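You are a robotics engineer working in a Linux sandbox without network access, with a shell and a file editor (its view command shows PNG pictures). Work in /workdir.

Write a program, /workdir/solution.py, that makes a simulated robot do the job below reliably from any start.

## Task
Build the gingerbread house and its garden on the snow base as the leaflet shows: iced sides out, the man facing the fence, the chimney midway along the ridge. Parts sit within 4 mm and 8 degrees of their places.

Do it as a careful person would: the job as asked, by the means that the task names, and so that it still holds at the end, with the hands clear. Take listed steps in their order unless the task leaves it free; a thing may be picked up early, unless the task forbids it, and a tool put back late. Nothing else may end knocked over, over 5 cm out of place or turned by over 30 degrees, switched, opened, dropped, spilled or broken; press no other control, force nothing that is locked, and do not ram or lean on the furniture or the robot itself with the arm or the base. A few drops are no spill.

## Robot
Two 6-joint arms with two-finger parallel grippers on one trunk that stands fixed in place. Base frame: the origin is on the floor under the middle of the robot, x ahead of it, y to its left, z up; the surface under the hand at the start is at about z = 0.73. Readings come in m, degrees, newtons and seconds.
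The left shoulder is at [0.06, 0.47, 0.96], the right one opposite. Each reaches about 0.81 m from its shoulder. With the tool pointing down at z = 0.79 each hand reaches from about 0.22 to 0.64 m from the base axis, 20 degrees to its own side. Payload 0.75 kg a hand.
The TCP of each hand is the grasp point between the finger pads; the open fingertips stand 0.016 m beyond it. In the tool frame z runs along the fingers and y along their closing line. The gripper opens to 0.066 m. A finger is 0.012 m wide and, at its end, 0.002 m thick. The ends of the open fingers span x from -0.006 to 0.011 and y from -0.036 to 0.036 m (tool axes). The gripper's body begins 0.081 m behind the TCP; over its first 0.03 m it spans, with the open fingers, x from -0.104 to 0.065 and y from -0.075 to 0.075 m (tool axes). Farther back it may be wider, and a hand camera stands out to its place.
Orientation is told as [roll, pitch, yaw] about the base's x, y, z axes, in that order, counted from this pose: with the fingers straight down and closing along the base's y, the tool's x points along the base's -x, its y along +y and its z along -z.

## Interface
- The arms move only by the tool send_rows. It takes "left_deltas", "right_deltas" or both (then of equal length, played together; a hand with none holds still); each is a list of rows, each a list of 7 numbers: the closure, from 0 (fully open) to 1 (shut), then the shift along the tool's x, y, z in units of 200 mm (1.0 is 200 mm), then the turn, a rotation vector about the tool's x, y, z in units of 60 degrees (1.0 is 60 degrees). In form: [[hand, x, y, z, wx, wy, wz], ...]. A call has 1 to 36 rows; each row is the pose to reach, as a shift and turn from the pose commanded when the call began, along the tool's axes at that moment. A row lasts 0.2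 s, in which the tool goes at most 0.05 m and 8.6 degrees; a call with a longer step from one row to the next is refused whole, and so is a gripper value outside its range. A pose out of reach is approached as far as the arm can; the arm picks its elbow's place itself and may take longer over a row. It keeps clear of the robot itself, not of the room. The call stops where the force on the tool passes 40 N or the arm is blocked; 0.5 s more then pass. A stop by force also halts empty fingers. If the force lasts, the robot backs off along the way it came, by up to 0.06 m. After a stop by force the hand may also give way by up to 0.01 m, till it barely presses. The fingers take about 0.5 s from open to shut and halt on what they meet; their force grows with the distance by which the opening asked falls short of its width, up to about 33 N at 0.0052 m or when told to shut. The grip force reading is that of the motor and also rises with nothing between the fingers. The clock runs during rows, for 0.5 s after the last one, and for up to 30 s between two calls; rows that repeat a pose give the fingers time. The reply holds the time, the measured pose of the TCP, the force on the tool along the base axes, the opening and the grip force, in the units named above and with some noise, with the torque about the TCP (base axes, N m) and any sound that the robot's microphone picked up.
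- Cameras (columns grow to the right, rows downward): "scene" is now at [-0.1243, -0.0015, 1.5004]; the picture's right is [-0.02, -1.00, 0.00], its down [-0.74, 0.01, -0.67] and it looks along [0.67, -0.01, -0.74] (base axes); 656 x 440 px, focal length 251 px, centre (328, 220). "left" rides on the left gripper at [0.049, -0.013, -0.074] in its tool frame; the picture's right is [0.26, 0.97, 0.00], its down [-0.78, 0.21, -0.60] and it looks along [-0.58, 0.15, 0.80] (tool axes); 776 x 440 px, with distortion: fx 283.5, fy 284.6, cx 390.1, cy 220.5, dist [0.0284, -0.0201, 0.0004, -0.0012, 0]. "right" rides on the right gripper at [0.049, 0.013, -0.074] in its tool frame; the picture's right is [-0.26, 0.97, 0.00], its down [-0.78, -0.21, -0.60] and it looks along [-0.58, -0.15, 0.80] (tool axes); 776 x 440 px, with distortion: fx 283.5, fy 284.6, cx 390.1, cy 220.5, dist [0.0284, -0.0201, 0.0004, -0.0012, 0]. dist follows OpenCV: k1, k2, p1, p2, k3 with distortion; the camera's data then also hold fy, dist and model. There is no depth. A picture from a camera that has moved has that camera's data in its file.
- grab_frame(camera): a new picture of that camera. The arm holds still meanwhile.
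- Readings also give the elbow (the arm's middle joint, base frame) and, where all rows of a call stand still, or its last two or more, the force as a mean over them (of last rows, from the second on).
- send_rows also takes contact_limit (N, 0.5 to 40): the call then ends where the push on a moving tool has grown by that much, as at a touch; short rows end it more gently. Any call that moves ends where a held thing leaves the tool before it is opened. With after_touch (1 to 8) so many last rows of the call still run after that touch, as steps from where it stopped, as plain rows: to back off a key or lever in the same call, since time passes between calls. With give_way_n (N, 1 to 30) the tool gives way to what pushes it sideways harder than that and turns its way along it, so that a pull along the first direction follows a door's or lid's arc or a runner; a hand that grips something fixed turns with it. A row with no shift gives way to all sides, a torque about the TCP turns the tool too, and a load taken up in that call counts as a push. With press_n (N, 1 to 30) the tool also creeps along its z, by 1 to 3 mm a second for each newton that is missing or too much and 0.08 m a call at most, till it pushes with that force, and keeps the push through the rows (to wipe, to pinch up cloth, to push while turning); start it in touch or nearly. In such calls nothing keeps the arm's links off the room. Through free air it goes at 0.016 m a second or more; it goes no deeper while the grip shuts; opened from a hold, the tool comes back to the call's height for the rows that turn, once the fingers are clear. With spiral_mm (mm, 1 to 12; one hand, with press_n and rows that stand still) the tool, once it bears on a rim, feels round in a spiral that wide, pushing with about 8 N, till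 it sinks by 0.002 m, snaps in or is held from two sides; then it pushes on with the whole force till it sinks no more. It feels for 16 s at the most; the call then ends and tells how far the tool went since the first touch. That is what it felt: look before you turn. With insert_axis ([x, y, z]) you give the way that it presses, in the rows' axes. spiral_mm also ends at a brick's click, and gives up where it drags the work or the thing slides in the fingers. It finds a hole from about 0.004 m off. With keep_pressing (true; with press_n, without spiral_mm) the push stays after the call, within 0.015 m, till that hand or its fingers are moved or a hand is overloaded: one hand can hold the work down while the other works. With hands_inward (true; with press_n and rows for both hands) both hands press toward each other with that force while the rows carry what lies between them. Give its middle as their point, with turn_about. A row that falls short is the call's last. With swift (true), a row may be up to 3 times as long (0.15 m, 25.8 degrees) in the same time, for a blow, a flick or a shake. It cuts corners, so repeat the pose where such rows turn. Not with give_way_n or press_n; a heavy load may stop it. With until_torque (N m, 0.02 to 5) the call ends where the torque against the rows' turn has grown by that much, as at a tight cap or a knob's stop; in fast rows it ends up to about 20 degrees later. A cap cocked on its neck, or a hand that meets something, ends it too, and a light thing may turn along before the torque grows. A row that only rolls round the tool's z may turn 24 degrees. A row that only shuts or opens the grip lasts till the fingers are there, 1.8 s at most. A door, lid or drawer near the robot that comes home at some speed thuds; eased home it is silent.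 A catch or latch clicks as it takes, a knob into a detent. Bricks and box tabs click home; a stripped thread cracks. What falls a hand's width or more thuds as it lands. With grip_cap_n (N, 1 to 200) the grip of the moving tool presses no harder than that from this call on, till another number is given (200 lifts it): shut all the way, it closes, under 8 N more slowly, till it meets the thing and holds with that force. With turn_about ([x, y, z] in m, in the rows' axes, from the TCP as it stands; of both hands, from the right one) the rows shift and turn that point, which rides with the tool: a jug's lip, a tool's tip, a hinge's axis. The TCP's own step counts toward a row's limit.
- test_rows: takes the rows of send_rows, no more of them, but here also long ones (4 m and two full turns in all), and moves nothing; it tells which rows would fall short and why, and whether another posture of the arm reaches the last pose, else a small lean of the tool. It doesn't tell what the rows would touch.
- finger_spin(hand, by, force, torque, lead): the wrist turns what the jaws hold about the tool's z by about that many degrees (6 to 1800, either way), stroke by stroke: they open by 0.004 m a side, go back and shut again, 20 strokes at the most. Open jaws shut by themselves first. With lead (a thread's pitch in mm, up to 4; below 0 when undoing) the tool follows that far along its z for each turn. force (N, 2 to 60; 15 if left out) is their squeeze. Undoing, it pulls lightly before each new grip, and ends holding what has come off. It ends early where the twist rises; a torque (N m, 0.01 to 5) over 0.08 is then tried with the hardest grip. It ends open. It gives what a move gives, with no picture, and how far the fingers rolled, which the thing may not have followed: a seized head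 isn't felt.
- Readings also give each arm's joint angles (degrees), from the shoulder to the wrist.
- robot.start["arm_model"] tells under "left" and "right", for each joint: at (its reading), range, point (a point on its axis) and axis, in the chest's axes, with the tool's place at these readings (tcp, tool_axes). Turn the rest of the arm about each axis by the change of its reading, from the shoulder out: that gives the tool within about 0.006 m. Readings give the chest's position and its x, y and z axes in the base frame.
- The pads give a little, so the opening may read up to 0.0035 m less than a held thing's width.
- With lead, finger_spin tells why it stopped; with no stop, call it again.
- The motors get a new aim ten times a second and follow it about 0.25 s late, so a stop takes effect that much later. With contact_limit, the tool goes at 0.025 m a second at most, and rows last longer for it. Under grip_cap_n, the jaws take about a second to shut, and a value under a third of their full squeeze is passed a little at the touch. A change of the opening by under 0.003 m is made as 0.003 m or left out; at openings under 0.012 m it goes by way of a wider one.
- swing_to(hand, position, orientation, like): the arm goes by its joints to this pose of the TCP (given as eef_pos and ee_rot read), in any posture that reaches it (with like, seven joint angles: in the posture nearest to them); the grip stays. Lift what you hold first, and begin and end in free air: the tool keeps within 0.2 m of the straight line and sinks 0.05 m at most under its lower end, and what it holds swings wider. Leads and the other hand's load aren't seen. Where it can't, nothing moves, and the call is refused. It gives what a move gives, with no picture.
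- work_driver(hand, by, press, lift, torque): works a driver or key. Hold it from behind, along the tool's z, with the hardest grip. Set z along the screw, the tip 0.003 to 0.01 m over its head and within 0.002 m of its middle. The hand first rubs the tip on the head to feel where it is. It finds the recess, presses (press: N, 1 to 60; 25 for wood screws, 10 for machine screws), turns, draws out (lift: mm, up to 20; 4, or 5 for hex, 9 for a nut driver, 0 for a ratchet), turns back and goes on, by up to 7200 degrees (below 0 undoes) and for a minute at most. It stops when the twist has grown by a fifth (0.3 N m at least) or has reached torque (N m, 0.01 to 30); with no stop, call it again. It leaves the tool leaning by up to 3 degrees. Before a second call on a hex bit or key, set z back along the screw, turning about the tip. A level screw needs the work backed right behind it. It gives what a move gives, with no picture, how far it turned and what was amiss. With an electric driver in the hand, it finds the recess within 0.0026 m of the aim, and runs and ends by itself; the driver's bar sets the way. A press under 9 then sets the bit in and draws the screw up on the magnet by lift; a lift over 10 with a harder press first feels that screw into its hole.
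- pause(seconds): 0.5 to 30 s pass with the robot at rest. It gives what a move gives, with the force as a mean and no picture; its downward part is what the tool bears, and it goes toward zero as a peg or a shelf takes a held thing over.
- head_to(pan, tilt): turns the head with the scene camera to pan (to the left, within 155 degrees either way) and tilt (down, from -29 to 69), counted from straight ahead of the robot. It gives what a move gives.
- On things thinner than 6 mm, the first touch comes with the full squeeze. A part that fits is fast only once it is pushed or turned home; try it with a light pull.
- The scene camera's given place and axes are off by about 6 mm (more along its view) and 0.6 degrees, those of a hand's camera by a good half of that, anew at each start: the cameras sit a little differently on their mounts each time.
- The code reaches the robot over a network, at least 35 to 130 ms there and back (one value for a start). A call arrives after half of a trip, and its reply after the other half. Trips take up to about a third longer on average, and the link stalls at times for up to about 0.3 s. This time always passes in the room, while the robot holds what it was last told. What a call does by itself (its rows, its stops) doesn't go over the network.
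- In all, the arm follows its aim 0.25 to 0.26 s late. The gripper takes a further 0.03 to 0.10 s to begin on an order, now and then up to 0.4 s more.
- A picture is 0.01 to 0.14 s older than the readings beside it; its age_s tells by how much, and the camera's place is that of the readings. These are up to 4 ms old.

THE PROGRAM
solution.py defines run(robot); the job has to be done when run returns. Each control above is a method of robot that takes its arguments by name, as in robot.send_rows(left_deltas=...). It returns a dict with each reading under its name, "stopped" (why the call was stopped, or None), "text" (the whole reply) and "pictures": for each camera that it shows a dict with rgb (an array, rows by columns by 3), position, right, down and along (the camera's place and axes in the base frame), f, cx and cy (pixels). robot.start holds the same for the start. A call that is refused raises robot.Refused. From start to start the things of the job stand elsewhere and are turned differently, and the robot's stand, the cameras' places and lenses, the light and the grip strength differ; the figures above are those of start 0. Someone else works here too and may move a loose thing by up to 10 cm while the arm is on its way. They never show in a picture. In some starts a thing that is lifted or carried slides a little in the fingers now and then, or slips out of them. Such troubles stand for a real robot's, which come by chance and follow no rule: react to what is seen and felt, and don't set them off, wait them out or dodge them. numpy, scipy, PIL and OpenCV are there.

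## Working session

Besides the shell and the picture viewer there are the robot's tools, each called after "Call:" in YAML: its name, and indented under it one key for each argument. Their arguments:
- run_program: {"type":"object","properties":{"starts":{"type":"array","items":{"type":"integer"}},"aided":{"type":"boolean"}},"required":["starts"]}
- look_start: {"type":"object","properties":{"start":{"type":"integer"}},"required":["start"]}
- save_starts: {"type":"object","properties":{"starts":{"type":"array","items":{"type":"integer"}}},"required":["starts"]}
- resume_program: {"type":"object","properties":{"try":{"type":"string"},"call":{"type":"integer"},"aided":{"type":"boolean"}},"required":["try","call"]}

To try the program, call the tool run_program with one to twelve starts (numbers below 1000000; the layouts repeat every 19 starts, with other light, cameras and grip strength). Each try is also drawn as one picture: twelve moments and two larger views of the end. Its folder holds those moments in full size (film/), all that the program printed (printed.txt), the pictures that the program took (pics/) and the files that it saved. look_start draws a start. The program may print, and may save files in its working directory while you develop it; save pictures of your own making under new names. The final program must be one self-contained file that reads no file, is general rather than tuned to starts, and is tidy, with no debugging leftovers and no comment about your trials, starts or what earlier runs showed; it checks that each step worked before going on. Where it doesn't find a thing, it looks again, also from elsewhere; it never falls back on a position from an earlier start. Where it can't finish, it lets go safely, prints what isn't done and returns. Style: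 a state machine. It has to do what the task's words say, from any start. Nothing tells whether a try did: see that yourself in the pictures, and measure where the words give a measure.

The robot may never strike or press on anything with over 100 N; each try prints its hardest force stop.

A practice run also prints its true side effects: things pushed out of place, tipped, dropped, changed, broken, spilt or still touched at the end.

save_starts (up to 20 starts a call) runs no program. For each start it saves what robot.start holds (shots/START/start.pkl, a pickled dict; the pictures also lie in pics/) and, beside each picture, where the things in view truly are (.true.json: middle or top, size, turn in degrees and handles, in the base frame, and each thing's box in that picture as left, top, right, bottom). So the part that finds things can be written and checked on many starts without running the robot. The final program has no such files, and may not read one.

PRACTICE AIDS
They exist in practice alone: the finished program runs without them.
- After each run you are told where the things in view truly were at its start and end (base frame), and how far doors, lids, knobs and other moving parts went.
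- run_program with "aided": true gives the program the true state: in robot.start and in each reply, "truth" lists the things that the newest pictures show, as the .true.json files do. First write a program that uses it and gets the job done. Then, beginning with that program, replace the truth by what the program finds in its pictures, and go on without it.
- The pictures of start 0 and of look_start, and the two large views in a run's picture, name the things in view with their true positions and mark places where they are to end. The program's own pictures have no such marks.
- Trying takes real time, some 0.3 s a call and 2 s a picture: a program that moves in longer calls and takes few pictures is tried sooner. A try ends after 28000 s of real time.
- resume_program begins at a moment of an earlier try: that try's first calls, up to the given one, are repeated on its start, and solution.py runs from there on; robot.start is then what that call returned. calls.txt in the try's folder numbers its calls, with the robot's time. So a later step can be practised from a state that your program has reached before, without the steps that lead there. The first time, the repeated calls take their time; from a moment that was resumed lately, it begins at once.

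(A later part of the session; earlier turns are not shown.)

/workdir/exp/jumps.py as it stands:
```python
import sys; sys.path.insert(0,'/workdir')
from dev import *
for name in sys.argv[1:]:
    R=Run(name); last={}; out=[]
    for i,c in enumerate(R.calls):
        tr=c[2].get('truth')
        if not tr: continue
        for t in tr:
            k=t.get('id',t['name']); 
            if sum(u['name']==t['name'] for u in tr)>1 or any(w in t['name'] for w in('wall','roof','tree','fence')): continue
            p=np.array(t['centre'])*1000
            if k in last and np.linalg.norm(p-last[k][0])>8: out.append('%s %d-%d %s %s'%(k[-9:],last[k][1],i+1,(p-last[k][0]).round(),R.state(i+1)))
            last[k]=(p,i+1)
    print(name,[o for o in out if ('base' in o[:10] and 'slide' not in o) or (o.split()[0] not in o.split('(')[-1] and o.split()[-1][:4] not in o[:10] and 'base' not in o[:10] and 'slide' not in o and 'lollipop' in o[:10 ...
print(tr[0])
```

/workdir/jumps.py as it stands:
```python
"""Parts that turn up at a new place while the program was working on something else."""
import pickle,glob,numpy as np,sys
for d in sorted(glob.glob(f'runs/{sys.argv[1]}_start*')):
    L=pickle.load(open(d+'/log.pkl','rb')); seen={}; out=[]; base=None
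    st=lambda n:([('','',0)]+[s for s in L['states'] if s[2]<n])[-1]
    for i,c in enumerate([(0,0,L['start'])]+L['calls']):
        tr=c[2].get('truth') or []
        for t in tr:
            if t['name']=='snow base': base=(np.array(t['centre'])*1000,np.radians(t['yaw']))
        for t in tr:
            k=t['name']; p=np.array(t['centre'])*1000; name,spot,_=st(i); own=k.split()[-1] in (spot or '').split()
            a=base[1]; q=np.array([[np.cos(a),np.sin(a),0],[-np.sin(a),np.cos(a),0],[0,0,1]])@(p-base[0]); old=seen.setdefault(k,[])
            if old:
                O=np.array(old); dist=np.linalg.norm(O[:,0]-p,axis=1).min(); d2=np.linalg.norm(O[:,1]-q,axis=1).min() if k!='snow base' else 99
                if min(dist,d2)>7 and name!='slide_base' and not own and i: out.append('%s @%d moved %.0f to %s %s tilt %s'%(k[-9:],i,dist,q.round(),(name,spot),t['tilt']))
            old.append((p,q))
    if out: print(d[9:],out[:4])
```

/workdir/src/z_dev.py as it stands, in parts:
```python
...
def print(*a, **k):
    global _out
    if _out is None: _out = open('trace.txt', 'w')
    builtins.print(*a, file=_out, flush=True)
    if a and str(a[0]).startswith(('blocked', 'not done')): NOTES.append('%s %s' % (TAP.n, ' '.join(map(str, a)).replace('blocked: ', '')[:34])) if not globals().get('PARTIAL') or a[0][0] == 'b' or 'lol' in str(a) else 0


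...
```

Call:
run_program:
  starts: [95,96,97,98,102,104,108,109,112,113]
  aided: true

```text
start 95: the program ran to its end; ended at 1531 s after 1085 calls; force stops 0; side effects: none; picture: runs/045_start95/film.png
truly, at the start (base frame, m): snow base middle [0.443, 0.009, 0.746], turned 50.0 degrees; gingerbread side wall middle [0.357, 0.335, 0.776], turned -90.0 degrees; gingerbread side wall middle [0.409, 0.335, 0.776], turned -90.0 degrees; gingerbread front gable middle [0.617, 0.335, 0.797], turned -90.0 degrees; gingerbread back gable middle [0.565, 0.335, 0.797], turned -90.0 degrees; gingerbread roof panel middle [0.461, 0.335, 0.784], turned -90.0 degrees; gingerbread roof panel middle [0.513, 0.335, 0.784], turned -90.0 degrees; gingerbread chimney middle [0.567, -0.325, 0.773], turned -89.0 degrees; forked tree half middle [0.432, -0.235, 0.771], turned -90.0 degrees; pointed tree half middle [0.497, -0.235, 0.774], turned -90.0 degrees; forked tree half middle [0.432, -0.325, 0.771], turned -90.0 degrees; pointed tree half middle [0.497, -0.325, 0.774], turned -90.0 degrees; gingerbread fence middle [0.367, -0.231, 0.76], turned -90.0 degrees; gingerbread fence middle [0.367, -0.329, 0.76], turned -90.0 degrees; gingerbread man middle [0.562, -0.223, 0.771], turned -90.0 degrees; red lollipop middle [0.603, -0.312, 0.754], turned -153.0 degrees
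truly, at the end (base frame, m): snow base middle [0.435, -0.001, 0.746], turned -42.0 degrees; gingerbread side wall middle [0.492, -0.004, 0.782], turned 48.0 degrees; gingerbread side wall middle [0.425, 0.056, 0.782], turned -132.0 degrees; gingerbread front gable middle [0.431, -0.004, 0.813], turned -42.0 degrees; gingerbread back gable middle [0.485, 0.055, 0.813], turned 138.0 degrees; gingerbread roof panel middle [0.485, 0.002, 0.841], turned 48.0 degrees; gingerbread roof panel middle [0.432, 0.051, 0.841], turned -132.0 degrees; gingerbread chimney middle [0.459, 0.027, 0.89], turned -42.0 degrees; forked tree half middle [0.484, -0.099, 0.776], turned -42.0 degrees; pointed tree half middle [0.333, 0.038, 0.79], turned -132.0 degrees; forked tree half middle [0.333, 0.038, 0.776], turned 138.0 degrees; pointed tree half middle [0.485, -0.1, 0.79], turned 48.0 degrees; gingerbread fence middle [0.33, -0.034, 0.765], turned -42.0 degrees; gingerbread fence middle [0.413, -0.108, 0.765], turned -42.0 degrees; gingerbread man middle [0.374, -0.016, 0.777], turned -42.0 degrees; red lollipop middle [0.562, -0.022, 0.777], turned 148.0 degrees
NOTES 529 right loll j0 BAD; 566 right loll j0 BAD; 623 right loll j0 BAD; 656 right loll j0 BAD; 702 right loll j0 BAD; 734 right loll j0 BAD; 785 right loll j0 BAD; 821 right loll j0 BAD; 863 hand lolli; 878 hand lolli; 927 left lolli j0 BAD; 1075 right fenc j4
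OFF [] calls 1085 t 1531.0 real 3012 cpu 201

start 96: the program ran to its end; ended at 1185 s after 773 calls; force stops 0; side effects: none; picture: runs/045_start96/film.png
truly, at the start (base frame, m): snow base middle [0.52, 0.006, 0.746], turned -64.0 degrees; gingerbread side wall middle [0.407, 0.335, 0.776], turned -90.0 degrees; gingerbread side wall middle [0.459, 0.335, 0.776], turned -90.0 degrees; gingerbread front gable middle [0.667, 0.335, 0.797], turned -90.0 degrees; gingerbread back gable middle [0.615, 0.335, 0.797], turned -90.0 degrees; gingerbread roof panel middle [0.511, 0.335, 0.784], turned -90.0 degrees; gingerbread roof panel middle [0.563, 0.335, 0.784], turned -90.0 degrees; gingerbread chimney middle [0.617, -0.325, 0.773], turned -90.0 degrees; forked tree half middle [0.482, -0.235, 0.771], turned -90.0 degrees; pointed tree half middle [0.547, -0.235, 0.774], turned -90.0 degrees; forked tree half middle [0.482, -0.325, 0.771], turned -90.0 degrees; pointed tree half middle [0.547, -0.325, 0.774], turned -90.0 degrees; gingerbread fence middle [0.417, -0.231, 0.76], turned -90.0 degrees; gingerbread fence middle [0.417, -0.329, 0.76], turned -90.0 degrees; gingerbread man middle [0.612, -0.223, 0.771], turned -90.0 degrees; red lollipop middle [0.689, -0.209, 0.741], turned 91.0 degrees
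truly, at the end (base frame, m): snow base middle [0.458, -0.003, 0.746], turned -42.0 degrees; gingerbread side wall middle [0.448, 0.053, 0.782], turned -132.0 degrees; gingerbread side wall middle [0.515, -0.007, 0.782], turned 48.0 degrees; gingerbread front gable middle [0.455, -0.006, 0.813], turned -42.0 degrees; gingerbread back gable middle [0.508, 0.054, 0.813], turned 138.0 degrees; gingerbread roof panel middle [0.509, 0.0, 0.841], turned 48.0 degrees; gingerbread roof panel middle [0.455, 0.048, 0.841], turned -132.0 degrees; gingerbread chimney middle [0.482, 0.025, 0.89], turned -42.0 degrees; forked tree half middle [0.356, 0.035, 0.776], turned -41.0 degrees; pointed tree half middle [0.508, -0.099, 0.79], turned -132.0 degrees; forked tree half middle [0.509, -0.1, 0.776], turned -42.0 degrees; pointed tree half middle [0.356, 0.036, 0.79], turned -132.0 degrees; gingerbread fence middle [0.353, -0.037, 0.765], turned -41.0 degrees; gingerbread fence middle [0.437, -0.111, 0.765], turned -42.0 degrees; gingerbread man middle [0.397, -0.018, 0.777], turned -42.0 degrees; red lollipop middle [0.586, -0.023, 0.777], turned -60.0 degrees
NOTES 482 hand lolli; 530 left lolli j0 BAD; 568 right loll j0 BAD; 613 hand lolli; 660 left lolli j0 BAD
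OFF [] calls 773 t 1184.5 real 2351 cpu 159

start 97: the program ran to its end; ended at 1147 s after 796 calls; force stops 0; side effects: none; picture: runs/045_start97/film.png
truly, at the start (base frame, m): snow base middle [0.449, -0.002, 0.746], turned -117.0 degrees; gingerbread side wall middle [0.357, 0.335, 0.776], turned -90.0 degrees; gingerbread side wall middle [0.409, 0.335, 0.776], turned -90.0 degrees; gingerbread front gable middle [0.617, 0.335, 0.797], turned -90.0 degrees; gingerbread back gable middle [0.565, 0.335, 0.797], turned -90.0 degrees; gingerbread roof panel middle [0.461, 0.335, 0.784], turned -90.0 degrees; gingerbread roof panel middle [0.513, 0.335, 0.784], turned -90.0 degrees; gingerbread chimney middle [0.567, -0.325, 0.773], turned -90.0 degrees; forked tree half middle [0.432, -0.235, 0.771], turned -90.0 degrees; pointed tree half middle [0.497, -0.235, 0.774], turned -90.0 degrees; forked tree half middle [0.432, -0.325, 0.771], turned -90.0 degrees; pointed tree half middle [0.497, -0.325, 0.774], turned -90.0 degrees; gingerbread fence middle [0.367, -0.231, 0.76], turned -90.0 degrees; gingerbread fence middle [0.367, -0.329, 0.76], turned -90.0 degrees; gingerbread man middle [0.562, -0.223, 0.771], turned -90.0 degrees; red lollipop middle [0.629, -0.315, 0.772], turned -90.0 degrees
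truly, at the end (base frame, m): snow base middle [0.432, 0.001, 0.746], turned -40.0 degrees; gingerbread side wall middle [0.42, 0.057, 0.782], turned -130.0 degrees; gingerbread side wall middle [0.488, -0.002, 0.782], turned 50.0 degrees; gingerbread front gable middle [0.428, -0.003, 0.813], turned -41.0 degrees; gingerbread back gable middle [0.48, 0.058, 0.813], turned 140.0 degrees; gingerbread roof panel middle [0.427, 0.052, 0.841], turned -130.0 degrees; gingerbread roof panel middle [0.481, 0.004, 0.841], turned 50.0 degrees; gingerbread chimney middle [0.455, 0.029, 0.89], turned -40.0 degrees; forked tree half middle [0.484, -0.095, 0.776], turned 140.0 degrees; pointed tree half middle [0.33, 0.037, 0.79], turned -130.0 degrees; forked tree half middle [0.329, 0.037, 0.776], turned -40.0 degrees; pointed tree half middle [0.484, -0.095, 0.79], turned -131.0 degrees; gingerbread fence middle [0.328, -0.035, 0.765], turned -40.0 degrees; gingerbread fence middle [0.413, -0.107, 0.765], turned -40.0 degrees; gingerbread man middle [0.371, -0.015, 0.777], turned -41.0 degrees; red lollipop middle [0.395, 0.125, 0.777], turned -39.0 degrees
NOTES 227 right roof j1 BAD; 227 pres roof; 531 right loll j0 BAD; 605 left lolli j0 BAD; 645 left lolli j0 BAD; 685 left lolli j0 BAD
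OFF [] calls 796 t 1146.7 real 2234 cpu 149

start 98: the program ran to its end; ended at 1552 s after 1180 calls; force stops 1, the hardest at 40 N; side effects: none; picture: runs/045_start98/film.png
truly, at the start (base frame, m): snow base middle [0.546, 0.036, 0.746], turned 90.0 degrees; gingerbread side wall middle [0.409, 0.327, 0.776], turned -90.0 degrees; gingerbread side wall middle [0.461, 0.327, 0.776], turned -90.0 degrees; gingerbread front gable middle [0.669, 0.326, 0.797], turned -90.0 degrees; gingerbread back gable middle [0.617, 0.326, 0.797], turned -90.0 degrees; gingerbread roof panel middle [0.513, 0.327, 0.784], turned -90.0 degrees; gingerbread roof panel middle [0.565, 0.327, 0.784], turned -90.0 degrees; gingerbread chimney middle [0.617, -0.334, 0.773], turned -90.0 degrees; forked tree half middle [0.482, -0.243, 0.771], turned -90.0 degrees; pointed tree half middle [0.547, -0.243, 0.774], turned -90.0 degrees; forked tree half middle [0.482, -0.333, 0.771], turned -90.0 degrees; pointed tree half middle [0.547, -0.333, 0.774], turned -90.0 degrees; gingerbread fence middle [0.417, -0.239, 0.76], turned -90.0 degrees; gingerbread fence middle [0.417, -0.337, 0.76], turned -90.0 degrees; gingerbread man middle [0.612, -0.231, 0.771], turned -90.0 degrees; red lollipop middle [0.679, -0.324, 0.772], turned -90.0 degrees
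truly, at the end (base frame, m): snow base middle [0.459, 0.004, 0.746], turned -41.0 degrees; gingerbread side wall middle [0.515, 0.001, 0.782], turned 49.0 degrees; gingerbread side wall middle [0.447, 0.06, 0.782], turned -131.0 degrees; gingerbread front gable middle [0.455, 0.001, 0.813], turned -41.0 degrees; gingerbread back gable middle [0.507, 0.061, 0.813], turned 139.0 degrees; gingerbread roof panel middle [0.508, 0.007, 0.841], turned 49.0 degrees; gingerbread roof panel middle [0.454, 0.055, 0.841], turned -131.0 degrees; gingerbread chimney middle [0.481, 0.032, 0.89], turned -41.0 degrees; forked tree half middle [0.355, 0.04, 0.776], turned -41.0 degrees; pointed tree half middle [0.356, 0.039, 0.79], turned -131.0 degrees; forked tree half middle [0.51, -0.092, 0.776], turned 139.0 degrees; pointed tree half middle [0.51, -0.092, 0.79], turned -131.0 degrees; gingerbread fence middle [0.439, -0.104, 0.765], turned -41.0 degrees; gingerbread fence middle [0.355, -0.032, 0.765], turned -41.0 degrees; gingerbread man middle [0.397, -0.012, 0.777], turned -41.0 degrees; red lollipop middle [0.585, -0.014, 0.777], turned -37.0 degrees
NOTES 64 stopped in row 5 (right hand): the; 609 right loll j0 BAD; 693 right loll j0 BAD; 764 right loll j0 BAD; 802 right loll j0 BAD; 836 right loll j0 BAD; 886 right loll j0 BAD; 928 right loll j0 BAD; 993 right loll j0 BAD; 1037 hand lolli; 1078 left lolli j0 BAD
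OFF [] calls 1180 t 1552.1 real 3047 cpu 192

start 102: the program ran to its end; ended at 1004 s after 624 calls; force stops 0; side effects: none; picture: runs/045_start102/film.png
truly, at the start (base frame, m): snow base middle [0.4, 0.073, 0.746], turned -50.0 degrees; gingerbread side wall middle [0.257, 0.335, 0.776], turned -90.0 degrees; gingerbread side wall middle [0.309, 0.335, 0.776], turned -90.0 degrees; gingerbread front gable middle [0.517, 0.335, 0.797], turned -90.0 degrees; gingerbread back gable middle [0.465, 0.335, 0.797], turned -90.0 degrees; gingerbread roof panel middle [0.361, 0.335, 0.784], turned -90.0 degrees; gingerbread roof panel middle [0.413, 0.335, 0.784], turned -90.0 degrees; gingerbread chimney middle [0.467, -0.325, 0.773], turned -90.0 degrees; forked tree half middle [0.332, -0.235, 0.771], turned -90.0 degrees; pointed tree half middle [0.397, -0.235, 0.774], turned -90.0 degrees; forked tree half middle [0.332, -0.325, 0.771], turned -90.0 degrees; pointed tree half middle [0.397, -0.325, 0.774], turned -90.0 degrees; gingerbread fence middle [0.267, -0.231, 0.76], turned -90.0 degrees; gingerbread fence middle [0.267, -0.329, 0.76], turned -90.0 degrees; gingerbread man middle [0.462, -0.223, 0.771], turned -90.0 degrees; red lollipop middle [0.529, -0.315, 0.772], turned -90.0 degrees
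truly, at the end (base frame, m): snow base middle [0.434, -0.002, 0.746], turned -42.0 degrees; gingerbread side wall middle [0.491, -0.005, 0.782], turned 48.0 degrees; gingerbread side wall middle [0.424, 0.055, 0.782], turned -132.0 degrees; gingerbread front gable middle [0.431, -0.005, 0.813], turned -42.0 degrees; gingerbread back gable middle [0.484, 0.055, 0.813], turned 138.0 degrees; gingerbread roof panel middle [0.485, 0.001, 0.841], turned 48.0 degrees; gingerbread roof panel middle [0.431, 0.05, 0.841], turned -132.0 degrees; gingerbread chimney middle [0.458, 0.025, 0.89], turned 138.0 degrees; forked tree half middle [0.332, 0.037, 0.776], turned 138.0 degrees; pointed tree half middle [0.485, -0.101, 0.79], turned -132.0 degrees; forked tree half middle [0.484, -0.1, 0.776], turned 138.0 degrees; pointed tree half middle [0.332, 0.038, 0.79], turned -132.0 degrees; gingerbread fence middle [0.329, -0.035, 0.765], turned -42.0 degrees; gingerbread fence middle [0.411, -0.11, 0.765], turned -42.0 degrees; gingerbread man middle [0.372, -0.017, 0.777], turned -42.0 degrees; red lollipop middle [0.562, -0.021, 0.777], turned -17.0 degrees
NOTES 
OFF [] calls 624 t 1004.1 real 2007 cpu 134

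start 104: the program ran to its end; ended at 1160 s after 738 calls; force stops 0; side effects: none; picture: runs/045_start104/film.png
truly, at the start (base frame, m): snow base middle [0.5, 0.067, 0.746], turned 6.0 degrees; gingerbread side wall middle [0.357, 0.335, 0.776], turned -90.0 degrees; gingerbread side wall middle [0.409, 0.335, 0.776], turned -90.0 degrees; gingerbread front gable middle [0.617, 0.335, 0.797], turned -90.0 degrees; gingerbread back gable middle [0.565, 0.335, 0.797], turned -90.0 degrees; gingerbread roof panel middle [0.461, 0.335, 0.784], turned -90.0 degrees; gingerbread roof panel middle [0.513, 0.335, 0.784], turned -90.0 degrees; gingerbread chimney middle [0.567, -0.325, 0.773], turned -90.0 degrees; forked tree half middle [0.432, -0.235, 0.771], turned -90.0 degrees; pointed tree half middle [0.497, -0.235, 0.774], turned -90.0 degrees; forked tree half middle [0.432, -0.325, 0.771], turned -90.0 degrees; pointed tree half middle [0.497, -0.325, 0.774], turned -90.0 degrees; gingerbread fence middle [0.367, -0.231, 0.76], turned -90.0 degrees; gingerbread fence middle [0.367, -0.329, 0.76], turned -90.0 degrees; gingerbread man middle [0.562, -0.223, 0.771], turned -90.0 degrees; red lollipop middle [0.649, -0.316, 0.759], turned 101.0 degrees
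truly, at the end (base frame, m): snow base middle [0.439, -0.001, 0.746], turned -40.0 degrees; gingerbread side wall middle [0.427, 0.056, 0.782], turned -130.0 degrees; gingerbread side wall middle [0.496, -0.002, 0.782], turned 50.0 degrees; gingerbread front gable middle [0.436, -0.003, 0.813], turned -40.0 degrees; gingerbread back gable middle [0.487, 0.058, 0.813], turned 140.0 degrees; gingerbread roof panel middle [0.49, 0.005, 0.841], turned 50.0 degrees; gingerbread roof panel middle [0.434, 0.051, 0.841], turned -130.0 degrees; gingerbread chimney middle [0.463, 0.029, 0.89], turned -40.0 degrees; forked tree half middle [0.491, -0.097, 0.776], turned 140.0 degrees; pointed tree half middle [0.337, 0.035, 0.79], turned -130.0 degrees; forked tree half middle [0.336, 0.034, 0.776], turned 140.0 degrees; pointed tree half middle [0.49, -0.098, 0.79], turned -130.0 degrees; gingerbread fence middle [0.335, -0.038, 0.765], turned -40.0 degrees; gingerbread fence middle [0.421, -0.11, 0.765], turned -40.0 degrees; gingerbread man middle [0.378, -0.018, 0.777], turned -40.0 degrees; red lollipop middle [0.567, -0.017, 0.777], turned 15.0 degrees
NOTES 527 right loll j0 BAD; 573 hand lolli; 618 left lolli j0 BAD
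OFF [] calls 738 t 1159.3 real 2302 cpu 151

start 108: the program ran to its end; ended at 1012 s after 621 calls; force stops 0; side effects: none; picture: runs/045_start108/film.png
truly, at the start (base frame, m): snow base middle [0.366, -0.037, 0.746], turned 178.0 degrees; gingerbread side wall middle [0.307, 0.335, 0.776], turned -90.0 degrees; gingerbread side wall middle [0.359, 0.335, 0.776], turned -90.0 degrees; gingerbread front gable middle [0.567, 0.335, 0.797], turned -90.0 degrees; gingerbread back gable middle [0.515, 0.335, 0.797], turned -90.0 degrees; gingerbread roof panel middle [0.411, 0.335, 0.784], turned -90.0 degrees; gingerbread roof panel middle [0.463, 0.335, 0.784], turned -90.0 degrees; gingerbread chimney middle [0.517, -0.325, 0.773], turned -90.0 degrees; forked tree half middle [0.382, -0.235, 0.771], turned -90.0 degrees; pointed tree half middle [0.447, -0.235, 0.774], turned -90.0 degrees; forked tree half middle [0.382, -0.325, 0.771], turned -90.0 degrees; pointed tree half middle [0.447, -0.325, 0.774], turned -90.0 degrees; gingerbread fence middle [0.317, -0.231, 0.76], turned -90.0 degrees; gingerbread fence middle [0.317, -0.329, 0.76], turned -90.0 degrees; gingerbread man middle [0.512, -0.223, 0.771], turned -90.0 degrees; red lollipop middle [0.594, -0.324, 0.772], turned 41.0 degrees
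truly, at the end (base frame, m): snow base middle [0.436, -0.003, 0.746], turned -41.0 degrees; gingerbread side wall middle [0.425, 0.053, 0.782], turned -131.0 degrees; gingerbread side wall middle [0.492, -0.006, 0.782], turned 49.0 degrees; gingerbread front gable middle [0.432, -0.006, 0.813], turned -41.0 degrees; gingerbread back gable middle [0.484, 0.054, 0.813], turned 139.0 degrees; gingerbread roof panel middle [0.486, 0.001, 0.841], turned 49.0 degrees; gingerbread roof panel middle [0.431, 0.048, 0.841], turned -131.0 degrees; gingerbread chimney middle [0.457, 0.023, 0.89], turned -41.0 degrees; forked tree half middle [0.333, 0.034, 0.776], turned 139.0 degrees; pointed tree half middle [0.333, 0.033, 0.79], turned -132.0 degrees; forked tree half middle [0.487, -0.1, 0.776], turned 139.0 degrees; pointed tree half middle [0.486, -0.1, 0.79], turned -132.0 degrees; gingerbread fence middle [0.332, -0.038, 0.765], turned -41.0 degrees; gingerbread fence middle [0.417, -0.112, 0.765], turned -41.0 degrees; gingerbread man middle [0.375, -0.019, 0.777], turned -41.0 degrees; red lollipop middle [0.399, 0.12, 0.777], turned 119.0 degrees
NOTES 
OFF [] calls 621 t 1012.1 real 2048 cpu 137

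start 109: the program ran to its end; ended at 1189 s after 747 calls; force stops 0; side effects: none; picture: runs/045_start109/film.png
truly, at the start (base frame, m): snow base middle [0.464, 0.005, 0.746], turned 27.0 degrees; gingerbread side wall middle [0.357, 0.335, 0.776], turned -90.0 degrees; gingerbread side wall middle [0.409, 0.335, 0.776], turned -90.0 degrees; gingerbread front gable middle [0.617, 0.335, 0.797], turned -90.0 degrees; gingerbread back gable middle [0.565, 0.335, 0.797], turned -90.0 degrees; gingerbread roof panel middle [0.461, 0.335, 0.784], turned -90.0 degrees; gingerbread roof panel middle [0.513, 0.335, 0.784], turned -90.0 degrees; gingerbread chimney middle [0.567, -0.325, 0.773], turned -90.0 degrees; forked tree half middle [0.432, -0.235, 0.771], turned -90.0 degrees; pointed tree half middle [0.497, -0.235, 0.774], turned -90.0 degrees; forked tree half middle [0.432, -0.325, 0.771], turned -90.0 degrees; pointed tree half middle [0.497, -0.325, 0.774], turned -90.0 degrees; gingerbread fence middle [0.367, -0.231, 0.76], turned -90.0 degrees; gingerbread fence middle [0.367, -0.329, 0.76], turned -90.0 degrees; gingerbread man middle [0.562, -0.223, 0.771], turned -90.0 degrees; red lollipop middle [0.613, -0.341, 0.752], turned 71.0 degrees
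truly, at the end (base frame, m): snow base middle [0.432, -0.002, 0.746], turned -42.0 degrees; gingerbread side wall middle [0.422, 0.055, 0.782], turned -132.0 degrees; gingerbread side wall middle [0.489, -0.006, 0.782], turned 48.0 degrees; gingerbread front gable middle [0.428, -0.005, 0.813], turned -42.0 degrees; gingerbread back gable middle [0.481, 0.054, 0.813], turned 138.0 degrees; gingerbread roof panel middle [0.482, 0.0, 0.841], turned 48.0 degrees; gingerbread roof panel middle [0.428, 0.049, 0.841], turned -132.0 degrees; gingerbread chimney middle [0.456, 0.025, 0.89], turned -42.0 degrees; forked tree half middle [0.481, -0.1, 0.776], turned 138.0 degrees; pointed tree half middle [0.329, 0.036, 0.79], turned 48.0 degrees; forked tree half middle [0.33, 0.036, 0.776], turned -42.0 degrees; pointed tree half middle [0.481, -0.099, 0.79], turned -132.0 degrees; gingerbread fence middle [0.41, -0.11, 0.765], turned -42.0 degrees; gingerbread fence middle [0.327, -0.036, 0.765], turned -42.0 degrees; gingerbread man middle [0.37, -0.017, 0.777], turned -42.0 degrees; red lollipop middle [0.399, 0.123, 0.777], turned -136.0 degrees
NOTES 286 right roof j3 BAD; 286 pres roof; 294 right roof j3; 585 hand lolli; 630 left lolli j0 BAD
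OFF [] calls 747 t 1189.2 real 2308 cpu 160

start 112: the program ran to its end; ended at 1318 s after 963 calls; force stops 0; side effects: none; picture: runs/045_start112/film.png
truly, at the start (base frame, m): snow base middle [0.42, -0.001, 0.746], turned -113.0 degrees; gingerbread side wall middle [0.307, 0.335, 0.776], turned -90.0 degrees; gingerbread side wall middle [0.359, 0.335, 0.776], turned -90.0 degrees; gingerbread front gable middle [0.567, 0.335, 0.797], turned -90.0 degrees; gingerbread back gable middle [0.515, 0.335, 0.797], turned -90.0 degrees; gingerbread roof panel middle [0.411, 0.335, 0.784], turned -90.0 degrees; gingerbread roof panel middle [0.463, 0.335, 0.784], turned -90.0 degrees; gingerbread chimney middle [0.517, -0.325, 0.773], turned -90.0 degrees; forked tree half middle [0.382, -0.235, 0.771], turned -90.0 degrees; pointed tree half middle [0.447, -0.235, 0.774], turned -90.0 degrees; forked tree half middle [0.382, -0.325, 0.771], turned -90.0 degrees; pointed tree half middle [0.447, -0.325, 0.774], turned -90.0 degrees; gingerbread fence middle [0.317, -0.231, 0.76], turned -90.0 degrees; gingerbread fence middle [0.317, -0.329, 0.76], turned -90.0 degrees; gingerbread man middle [0.512, -0.223, 0.771], turned -90.0 degrees; red lollipop middle [0.593, -0.341, 0.741], turned 118.0 degrees
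truly, at the end (base frame, m): snow base middle [0.432, -0.002, 0.746], turned -41.0 degrees; gingerbread side wall middle [0.489, -0.005, 0.782], turned 48.0 degrees; gingerbread side wall middle [0.422, 0.054, 0.782], turned -131.0 degrees; gingerbread front gable middle [0.429, -0.005, 0.813], turned -41.0 degrees; gingerbread back gable middle [0.482, 0.054, 0.813], turned 139.0 degrees; gingerbread roof panel middle [0.429, 0.049, 0.841], turned -132.0 degrees; gingerbread roof panel middle [0.483, 0.001, 0.841], turned 48.0 degrees; gingerbread chimney middle [0.457, 0.026, 0.89], turned -42.0 degrees; forked tree half middle [0.483, -0.099, 0.776], turned -41.0 degrees; pointed tree half middle [0.331, 0.034, 0.79], turned -131.0 degrees; forked tree half middle [0.33, 0.034, 0.776], turned -41.0 degrees; pointed tree half middle [0.483, -0.099, 0.79], turned -130.0 degrees; gingerbread fence middle [0.328, -0.037, 0.765], turned -41.0 degrees; gingerbread fence middle [0.412, -0.11, 0.765], turned -41.0 degrees; gingerbread man middle [0.371, -0.019, 0.777], turned -41.0 degrees; red lollipop middle [0.397, 0.121, 0.777], turned -125.0 degrees
NOTES 522 hand lolli; 564 left lolli j0 BAD; 604 right loll j0 BAD; 656 hand lolli; 769 left lolli j0 BAD; 807 left lolli j0 BAD
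OFF [] calls 963 t 1318.4 real 2699 cpu 184

start 113: the program ran to its end; ended at 1124 s after 738 calls; force stops 0; side effects: none; picture: runs/045_start113/film.png
truly, at the start (base frame, m): snow base middle [0.451, 0.016, 0.746], turned -172.0 degrees; gingerbread side wall middle [0.357, 0.335, 0.776], turned -90.0 degrees; gingerbread side wall middle [0.409, 0.335, 0.776], turned -90.0 degrees; gingerbread front gable middle [0.617, 0.335, 0.797], turned -90.0 degrees; gingerbread back gable middle [0.565, 0.335, 0.797], turned -90.0 degrees; gingerbread roof panel middle [0.461, 0.335, 0.784], turned -90.0 degrees; gingerbread roof panel middle [0.513, 0.335, 0.784], turned -90.0 degrees; gingerbread chimney middle [0.567, -0.325, 0.773], turned -90.0 degrees; forked tree half middle [0.432, -0.235, 0.771], turned -90.0 degrees; pointed tree half middle [0.497, -0.235, 0.774], turned -90.0 degrees; forked tree half middle [0.432, -0.325, 0.771], turned -90.0 degrees; pointed tree half middle [0.497, -0.325, 0.774], turned -90.0 degrees; gingerbread fence middle [0.367, -0.231, 0.76], turned -90.0 degrees; gingerbread fence middle [0.367, -0.329, 0.76], turned -90.0 degrees; gingerbread man middle [0.562, -0.223, 0.771], turned -90.0 degrees; red lollipop middle [0.629, -0.315, 0.772], turned -90.0 degrees
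truly, at the end (base frame, m): snow base middle [0.433, -0.001, 0.746], turned -41.0 degrees; gingerbread side wall middle [0.423, 0.056, 0.782], turned -131.0 degrees; gingerbread side wall middle [0.49, -0.003, 0.782], turned 49.0 degrees; gingerbread front gable middle [0.43, -0.003, 0.813], turned -41.0 degrees; gingerbread back gable middle [0.483, 0.057, 0.813], turned 139.0 degrees; gingerbread roof panel middle [0.43, 0.051, 0.841], turned -131.0 degrees; gingerbread roof panel middle [0.484, 0.003, 0.841], turned 49.0 degrees; gingerbread chimney middle [0.457, 0.028, 0.89], turned -41.0 degrees; forked tree half middle [0.483, -0.098, 0.776], turned -42.0 degrees; pointed tree half middle [0.331, 0.037, 0.79], turned -132.0 degrees; forked tree half middle [0.331, 0.037, 0.776], turned 138.0 degrees; pointed tree half middle [0.483, -0.098, 0.79], turned -132.0 degrees; gingerbread fence middle [0.328, -0.034, 0.765], turned -41.0 degrees; gingerbread fence middle [0.412, -0.108, 0.765], turned -41.0 degrees; gingerbread man middle [0.372, -0.016, 0.777], turned -42.0 degrees; red lollipop middle [0.561, -0.02, 0.777], turned 6.0 degrees
NOTES 581 right loll j0 BAD
OFF [] calls 738 t 1124.0 real 2226 cpu 145
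```

```bash
cd /workdir; cp -r src old/src_045; python3 fin.py 045; python3 jumps.py 045; cat fin.py; grep -n -B8 -A6 "STOP" runs/045_start98/trace.txt | cut -c1-200
```

```text
start102 dist (np.float64(2.9), 'left roof pa') ang (np.float64(2.0), 'right lollip') lol [(1.6, 1.7), (0.7, 0.5)]
start104 dist (np.float64(3.8), 'chimney') ang (np.float64(0.0), 'right wall') lol [(0.9, 0.3), (1.1, 0.4)]
start108 dist (np.float64(2.7), 'left roof pa') ang (np.float64(1.0), 'right pointe') lol [(0.8, 0.4), (0.6, 0.8)]
start109 dist (np.float64(2.6), 'left roof pa') ang (np.float64(0.0), 'right wall') lol [(1.1, 0.4), (0.8, 0.5)]
start112 dist (np.float64(3.0), 'chimney') ang (np.float64(1.0), 'right wall') lol [(1.2, 3.9), (1.8, 3.8)]
start113 dist (np.float64(3.1), 'chimney') ang (np.float64(1.0), 'right pointe') lol [(0.8, 0.9), (2.2, 2.9)]
start95 dist (np.float64(2.9), 'left roof pa') ang (np.float64(1.0), 'right lollip') lol [(1.3, 1.8), (0.8, 0.1)]
start96 dist (np.float64(2.6), 'chimney') ang (np.float64(1.0), 'left forked ') lol [(0.9, 0.5), (1.6, 2.1)]
start97 dist (np.float64(2.3), 'left roof pa') ang (np.float64(1.0), 'right pointe') lol [(1.7, 3.4), (1.0, 0.4)]
start98 dist (np.float64(2.7), 'left roof pa') ang (np.float64(0.0), 'right wall') lol [(1.0, 0.5), (0.9, 0.4)]
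start102 [" lollipop @131 moved 63 to [370. 119.  13.] ('post', 'back gable') tilt 34"]
start104 [" lollipop @96 moved 178 to [265. 168.   3.] ('post', 'right wall') tilt 90", " lollipop @656 moved 30 to [-107.   70.   31.] ('approach', 'left fence') tilt 0"]
start108 [" lollipop @94 moved 76 to [363. 151.  26.] ('post', 'right wall') tilt 0"]
start109 [" lollipop @15 moved 95 to [  31. -302.   26.] ('take_bearings', None) tilt 0"]
start112 [" lollipop @15 moved 131 to [124. 243.  -5.] ('take_bearings', None) tilt 90"]
start113 [" lollipop @68 moved 66 to [350. 250.  13.] ('bring', 'left wall') tilt 34"]
start95 [" lollipop @142 moved 298 to [137. 204.   3.] ('bring', 'back gable') tilt 90"]
start96 [" lollipop @13 moved 130 to [383.  -1.  -5.] ('take_bearings', None) tilt 90"]
start97 [" lollipop @85 moved 65 to [345. 214.  26.] ('bring', 'right wall') tilt 0"]
import sys,glob,re,numpy as np
for d in sorted(glob.glob(f'runs/{sys.argv[1]}_start*')):
    T=open(d+'/trace.txt').read(); worst=[]
    for m in re.finditer(r'FINAL (.*?) \[(.*)\]',T):
        e=np.array(m[2].split(),float)
        if np.linalg.norm(e[:3])<60: worst.append((round(np.linalg.norm(e[:3]),1),m[1][:12],round(max(abs(e[3]),abs(e[4]-45*('roof' in m[1]))),0)))
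    r=re.findall(r'    errors (.*)',T); lol=[x[1:] for x in eval(r[-1]) if 'lol' in x[0]] if r else None
    print(d[9:],'dist',max(worst)[:2],'ang',max((w[2],w[1]) for w in worst),'lol',lol)
30-      base ok | #45l e41 q0.82 s96 z1.4 d0.6/0.1
31-      nudge #46 0 [-0.] [-0.]
32-      base ok | #49r e47 q0.85 s139 z0.5 d0.3/0.2
33-      base ok | #51r e49 q0.85 s123 z0.7 d0.3/0.0
34-      nudge #52 0 [0.4] [0.4]
35-      base ok | #55l e31 q0.82 s85 z2.0 d11.9/7.5 | #56r e28 q0.71 s108 z1.4 d11.1/7.4
36-      base ok | #58l e34 q0.82 s85 z0.6 d2.8/1.2 | #59r e32 q0.73 s105 z1.4 d2.2/1.1
37-      base ok | #61l e37 q0.82 s105 z2.1 d9.4/1.7 | #62r e29 q0.72 s101 z2.4 d7.8/1.7
38:   STOP 64 stopped in row 5 (right hand): the force on the tool passed its limit at 40 N (the readings are from after the stop); the commanded pose is now the measured one
39-blocked: stopped in row 5 (right hand): the force on the tool passed its limit at 40 N (the readings are from after the stop); the commanded pose is now the measured one
40-BACK_OFF [left wall] call 64 t=118 real=230 cpu=16
41-CHOOSE [left wall] call 66 t=123 real=241 cpu=16
42-SLIDE_BASE [left wall] call 66 t=123 real=241 cpu=16
43-      base ok | #69l e47 q0.91 s156 z3.5 d20.8/5.4
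44-      base ok | #71l e56 q0.93 s154 z2.5 d1.4/0.6
```

View /workdir/runs/045_start98/film.png

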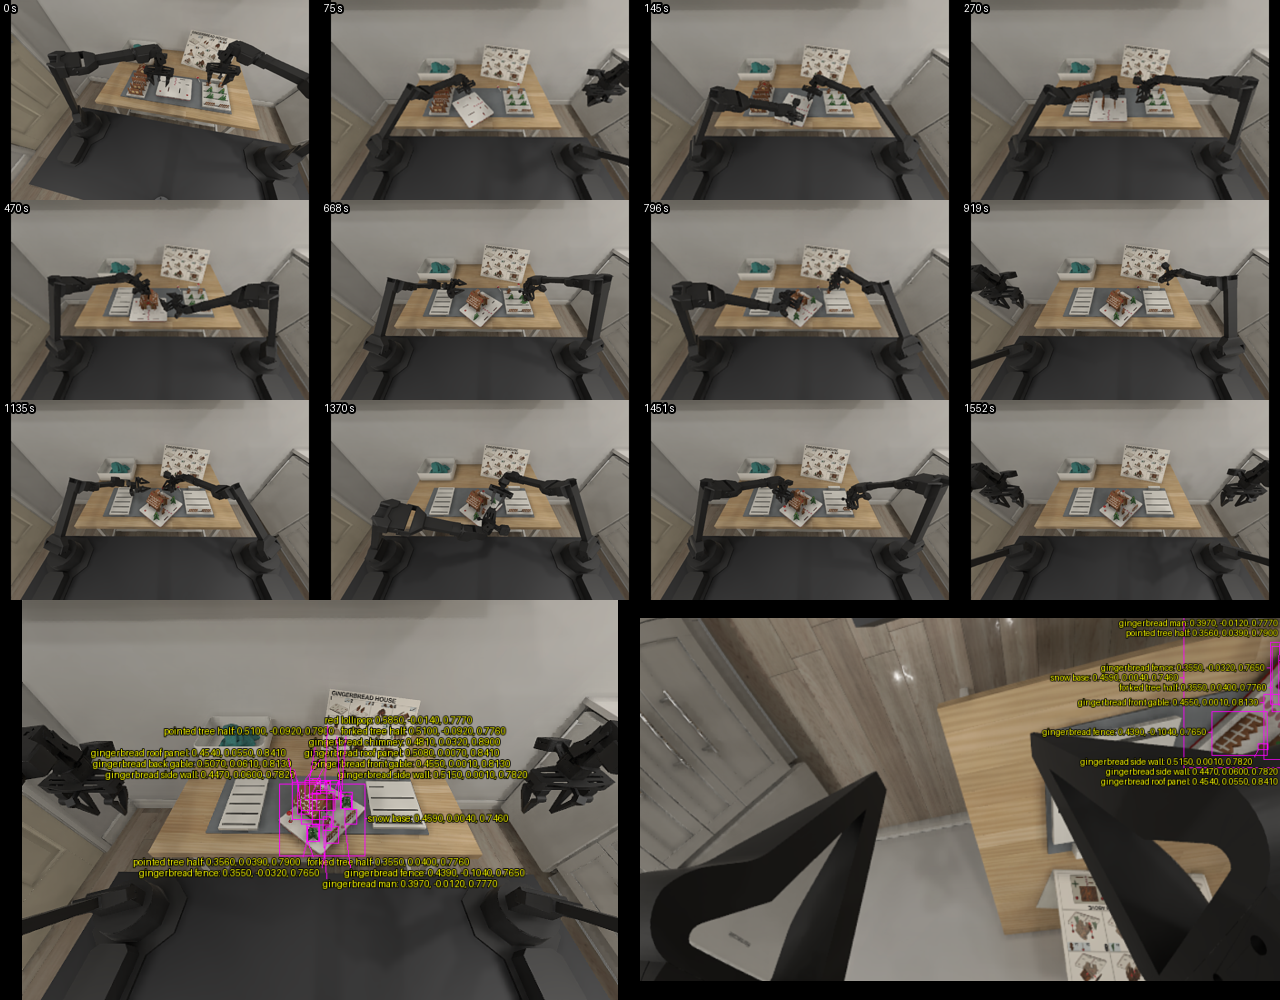

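```bash
cd /workdir && sed -n 22,52p runs/045_start98/trace.txt | cut -c1-170; sed -n 55,66p runs/045_start98/calls.txt | cut -c1-200; for k in chimney "left roof" "right roof" "front gable" "back gable" "left wall" "right wall"; do echo $k; grep -h "FINAL $k" runs/04[45]_start*/trace.txt | sed 's/.*\[//; s/\]//' | python3 -c "
import sys,numpy as np
a=np.array([l.split() for l in sys.stdin],float); np.set_printoptions(precision=1,suppress=True); print(a.mean(0),a.std(0),np.abs(a).max(0))"; done; grep -h "RESULT chimney" runs/04[45]_start*/trace.txt | cut -c1-150
```

```text
      nudge #29 0 [0.3] [0.3]
      base ok | #32l e34 q0.86 s76 z2.1 d7.6/6.8 | #33r e30 q0.73 s128 z2.2 d4.9/6.2
      base ok | #35l e35 q0.83 s72 z2.2 d5.2/4.6 | #36r e32 q0.75 s126 z1.7 d6.1/4.8
      base ok | #38l e45 q0.88 s91 z2.2 d0.9/0.2 | #39r e59 q0.96 s142 z2.0 d0.4/0.3
    base [460.6  70.8 755.    0.3  -0.   34.8] [([0.452, 0.075, 0.746], 35.0)]
CHOOSE [left wall] call 41 t=80 real=123 cpu=11
SLIDE_BASE [left wall] call 41 t=80 real=123 cpu=11
      base ok | #43l e46 q0.87 s117 z0.9 d1.3/0.2
      base ok | #45l e41 q0.82 s96 z1.4 d0.6/0.1
      nudge #46 0 [-0.] [-0.]
      base ok | #49r e47 q0.85 s139 z0.5 d0.3/0.2
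      base ok | #51r e49 q0.85 s123 z0.7 d0.3/0.0
      nudge #52 0 [0.4] [0.4]
      base ok | #55l e31 q0.82 s85 z2.0 d11.9/7.5 | #56r e28 q0.71 s108 z1.4 d11.1/7.4
      base ok | #58l e34 q0.82 s85 z0.6 d2.8/1.2 | #59r e32 q0.73 s105 z1.4 d2.2/1.1
      base ok | #61l e37 q0.82 s105 z2.1 d9.4/1.7 | #62r e29 q0.72 s101 z2.4 d7.8/1.7
   STOP 64 stopped in row 5 (right hand): the force on the tool passed its limit at 40 N (the readings are from after the stop); the commanded pose is now the measured on
blocked: stopped in row 5 (right hand): the force on the tool passed its limit at 40 N (the readings are from after the stop); the commanded pose is now the measured one
BACK_OFF [left wall] call 64 t=118 real=230 cpu=16
CHOOSE [left wall] call 66 t=123 real=241 cpu=16
SLIDE_BASE [left wall] call 66 t=123 real=241 cpu=16
      base ok | #69l e47 q0.91 s156 z3.5 d20.8/5.4
      base ok | #71l e56 q0.93 s154 z2.5 d1.4/0.6
      nudge #73 0 [-0.5] [-0.5]
      base ok | #76r e38 q0.81 s127 z1.9 d3.7/0.4
      base ok | #78r e39 q0.79 s93 z1.2 d0.5/0.1
      nudge #79 0 [-0.3] [-0.3]
      base ok | #82l e25 q0.73 s108 z3.6 d12.2/10.0 | #83r e27 q0.72 s79 z1.6 d10.0/10.0
      base ok | #85l e33 q0.76 s140 z1.5 d8.5/1.5 | #86r e29 q0.72 s84 z0.7 d8.0/1.5
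      base ok | #88l e56 q0.91 s166 z2.4 d0.8/0.3 | #89r e43 q0.86 s79 z0.8 d0.3/0.1
    base [470.   79.3 754.8   0.4  -0.4 -83.7] [([0.46, 0.084, 0.746], -83.0)]
55 105.3 s grab_frame
56 105.4 s grab_frame
57 108.1 s send_rows
58 108.1 s grab_frame
59 108.2 s grab_frame
60 110.6 s send_rows
61 110.6 s grab_frame
62 110.7 s grab_frame
63 116.9 s send_rows
64 118.4 s send_rows
65 120.5 s send_rows
66 122.7 s send_rows
chimney
[-0.8  1.   1.5 -0.1  0. ] [0.6 1.2 0.  0.3 0. ] [1.9 3.4 1.5 1.  0. ]
left roof
[-2.4  0.8 -0.6 -0.1 45. ] [0.5 0.7 0.  0.3 0. ] [ 3.4  2.3  0.6  1.  45. ]
right roof
[ 0.9  0.4 -0.6 -0.1 45. ] [0.5 1.  0.  0.3 0. ] [ 1.9  2.4  0.6  1.  45. ]
front gable
[-0.9  0.3  0.1 -0.1  0.1] [0.4 0.6 0.2 0.3 0.2] [1.8 1.5 1.  1.  1. ]
back gable
[-0.7  0.1  0.1 -0.1  0.1] [0.6 0.6 0.2 0.2 0.2] [1.7 1.6 1.  1.  1. ]
left wall
[-0.4  0.4  0.5 -0.1  0. ] [0.5 0.6 0.  0.3 0. ] [1.3 1.5 0.5 1.  0. ]
right wall
[-0.5  0.1  0.5 -0.1  0. ] [0.4 0.7 0.  0.3 0. ] [1.5 1.3 0.5 1.  0. ]
    RESULT chimney True jams 1 [1.9 0.8] [-0.1  1.8  0.6] true [-0.3  1.9  1.5  0.   0. ]
    RESULT chimney True jams 1 [1.6 0.7] [ 0.5 -1.4  0.6] true [-1.3 -0.8  1.5 -1.   0. ]
    RESULT chimney True jams 1 [1.5 1.7] [-0.9  0.9  0.7] true [-0.4  1.2  1.5 -1.   0. ]
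    RESULT chimney True jams 1 [1.1 0.7] [0.  1.  0.5] true [-1.   2.   1.5  0.   0. ]
    RESULT chimney True jams 1 [1.8 0.6] [ 0.1 -1.7  0.5] true [-1.2 -1.6  1.5  0.   0. ]
    RESULT chimney True jams 1 [2.1 1. ] [ 0.5 -2.   0.4] true [-1.7 -0.2  1.5  0.   0. ]
    RESULT chimney True jams 1 [1.2 0.5] [0.8 0.2 0.9] true [0.4 1.1 1.5 0.  0. ]
    RESULT chimney True jams 1 [0.8 0.8] [ 0.4 -0.2  0.6] true [-0.5  0.6  1.5  0.   0. ]
    RESULT chimney True jams 1 [1.7 0.6] [0.1 1.6 0.5] true [-0.2  2.5  1.5 -1.   0. ]
    RESULT chimney True jams 1 [0.8 0.6] [ 0.3 -0.7  0.4] true [-0.3 -0.3  1.5  0.   0. ]
    RESULT chimney True jams 1 [1.  0.7] [0.3 0.6 0.7] true [-1.1  0.6  1.5 -1.   0. ]
    RESULT chimney True jams 1 [2.4 0.8] [-0.5  2.2  0.8] true [-0.9  1.9  1.5  0.   0. ]
    RESULT chimney True jams 1 [2.9 0.9] [0.5 2.8 0.8] true [-0.9  3.4  1.5  0.   0. ]
    RESULT chimney True jams 1 [1.7 0.8] [-0.1 -1.6  0.3] true [-1.2 -1.6  1.5  0.   0. ]
    RESULT chimney True jams 1 [1.9 0.9] [-0.6  1.6  0.8] true [-0.9  1.9  1.5  0.   0. ]
    RESULT chimney True jams 1 [2.2 0.9] [0.5 2.  0.7] true [-0.9  2.6  1.5 -1.   0. ]
    RESULT chimney True jams 2 [1.8 0.8] [1.  1.3 0.7] true [ 0.5  2.5  1.5 -1.   0. ]
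    RESULT chimney True jams 1 [2.4 0.7] [0.2 2.3 0.7] true [-0.8  3.3  1.5  0.   0. ]
    RESULT chimney True jams 1 [0.7 0.7] [ 0.2 -0.4  0.5] true [-0.3 -0.3  1.5  0.   0. ]
    RESULT chimney True jams 1 [0.5 0.7] [-0.  -0.1  0.5] true [-1.1  0.6  1.5  0.   0. ]
    RESULT chimney True jams 1 [0.8 0.7] [0.1 0.4 0.7] true [-1.   1.2  1.5  0.   0. ]
```

```bash
cd /workdir && python3 show.py 045_start98 55,56,58,59,61,62 0.6 2 0 2>&1 | tail -3; cat show.py | head -40
```

```text
    if crop: im=np.ascontiguousarray(im[int(crop[1]*k):int(crop[3]*k),int(crop[0]*k):int(crop[2]*k)])
                                            ~~~~^^^
IndexError: list index out of range
import sys,pickle,cv2,numpy as np,glob
# show.py run n1,n2,... [scale] [cols] [crop x0,y0,x1,y1 | auto] [raw]
run=sys.argv[1]; L=pickle.load(open(f'runs/{run}/log.pkl','rb'))
ids=[int(t) for t in sys.argv[2].split(',')]; k=float(sys.argv[3]) if len(sys.argv)>3 else 1; nc=int(sys.argv[4]) if len(sys.argv)>4 else 2
crop=[int(t) for t in sys.argv[5].split(',')] if len(sys.argv)>5 and sys.argv[5]!='-' else None
ims=[]; files=dict(zip([i+1 for i,c in enumerate(L['calls']) if c[0]=='grab_frame'][::-1],sorted([f for f in glob.glob(f'runs/{run}/pics/*.png') if '/000_' not in f],key=lambda f:int(f.split('/')[-1].split('_')[0]))[::-1]))
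for n in ids:
    f=files[n]; im=cv2.imread(f); scene='scene' in f
    im=(255*(im/255.)**0.8).astype(np.uint8)
    im=cv2.resize(im,None,fx=k,fy=k,interpolation=cv2.INTER_CUBIC if k>=1 else cv2.INTER_AREA)
    if 'raw' not in sys.argv:
      for o in L['obs']:
        if o['n']==n:
            fit=o['fit'] if o['fit'] is not None and len(o['fit'])==len(o['px']) else np.zeros(len(o['px']),bool)
            for p,g in zip(o['px'],fit): cv2.circle(im,tuple(int(v) for v in np.rint(((p+.5)*k-.5)*8)),int(4+2*k),((0,255,0) if o['ok'] else (255,255,0)) if g else (255,0,255),-1,cv2.LINE_AA,3)
    if not scene: im=np.ascontiguousarray(im[::-1,::-1])
    im=cv2.copyMakeBorder(im,0,0,0,int(776*k+.5)-im.shape[1],cv2.BORDER_CONSTANT)
    if crop: im=np.ascontiguousarray(im[int(crop[1]*k):int(crop[3]*k),int(crop[0]*k):int(crop[2]*k)])
    cv2.putText(im,str(n),(5,18),0,0.55,(0,255,255),1); ims.append(im)
while len(ims)%nc: ims.append(ims[0]*0)
cv2.imwrite('tmp/m.png',np.vstack([np.hstack(ims[r:r+nc]) for r in range(0,len(ims),nc)]))
```

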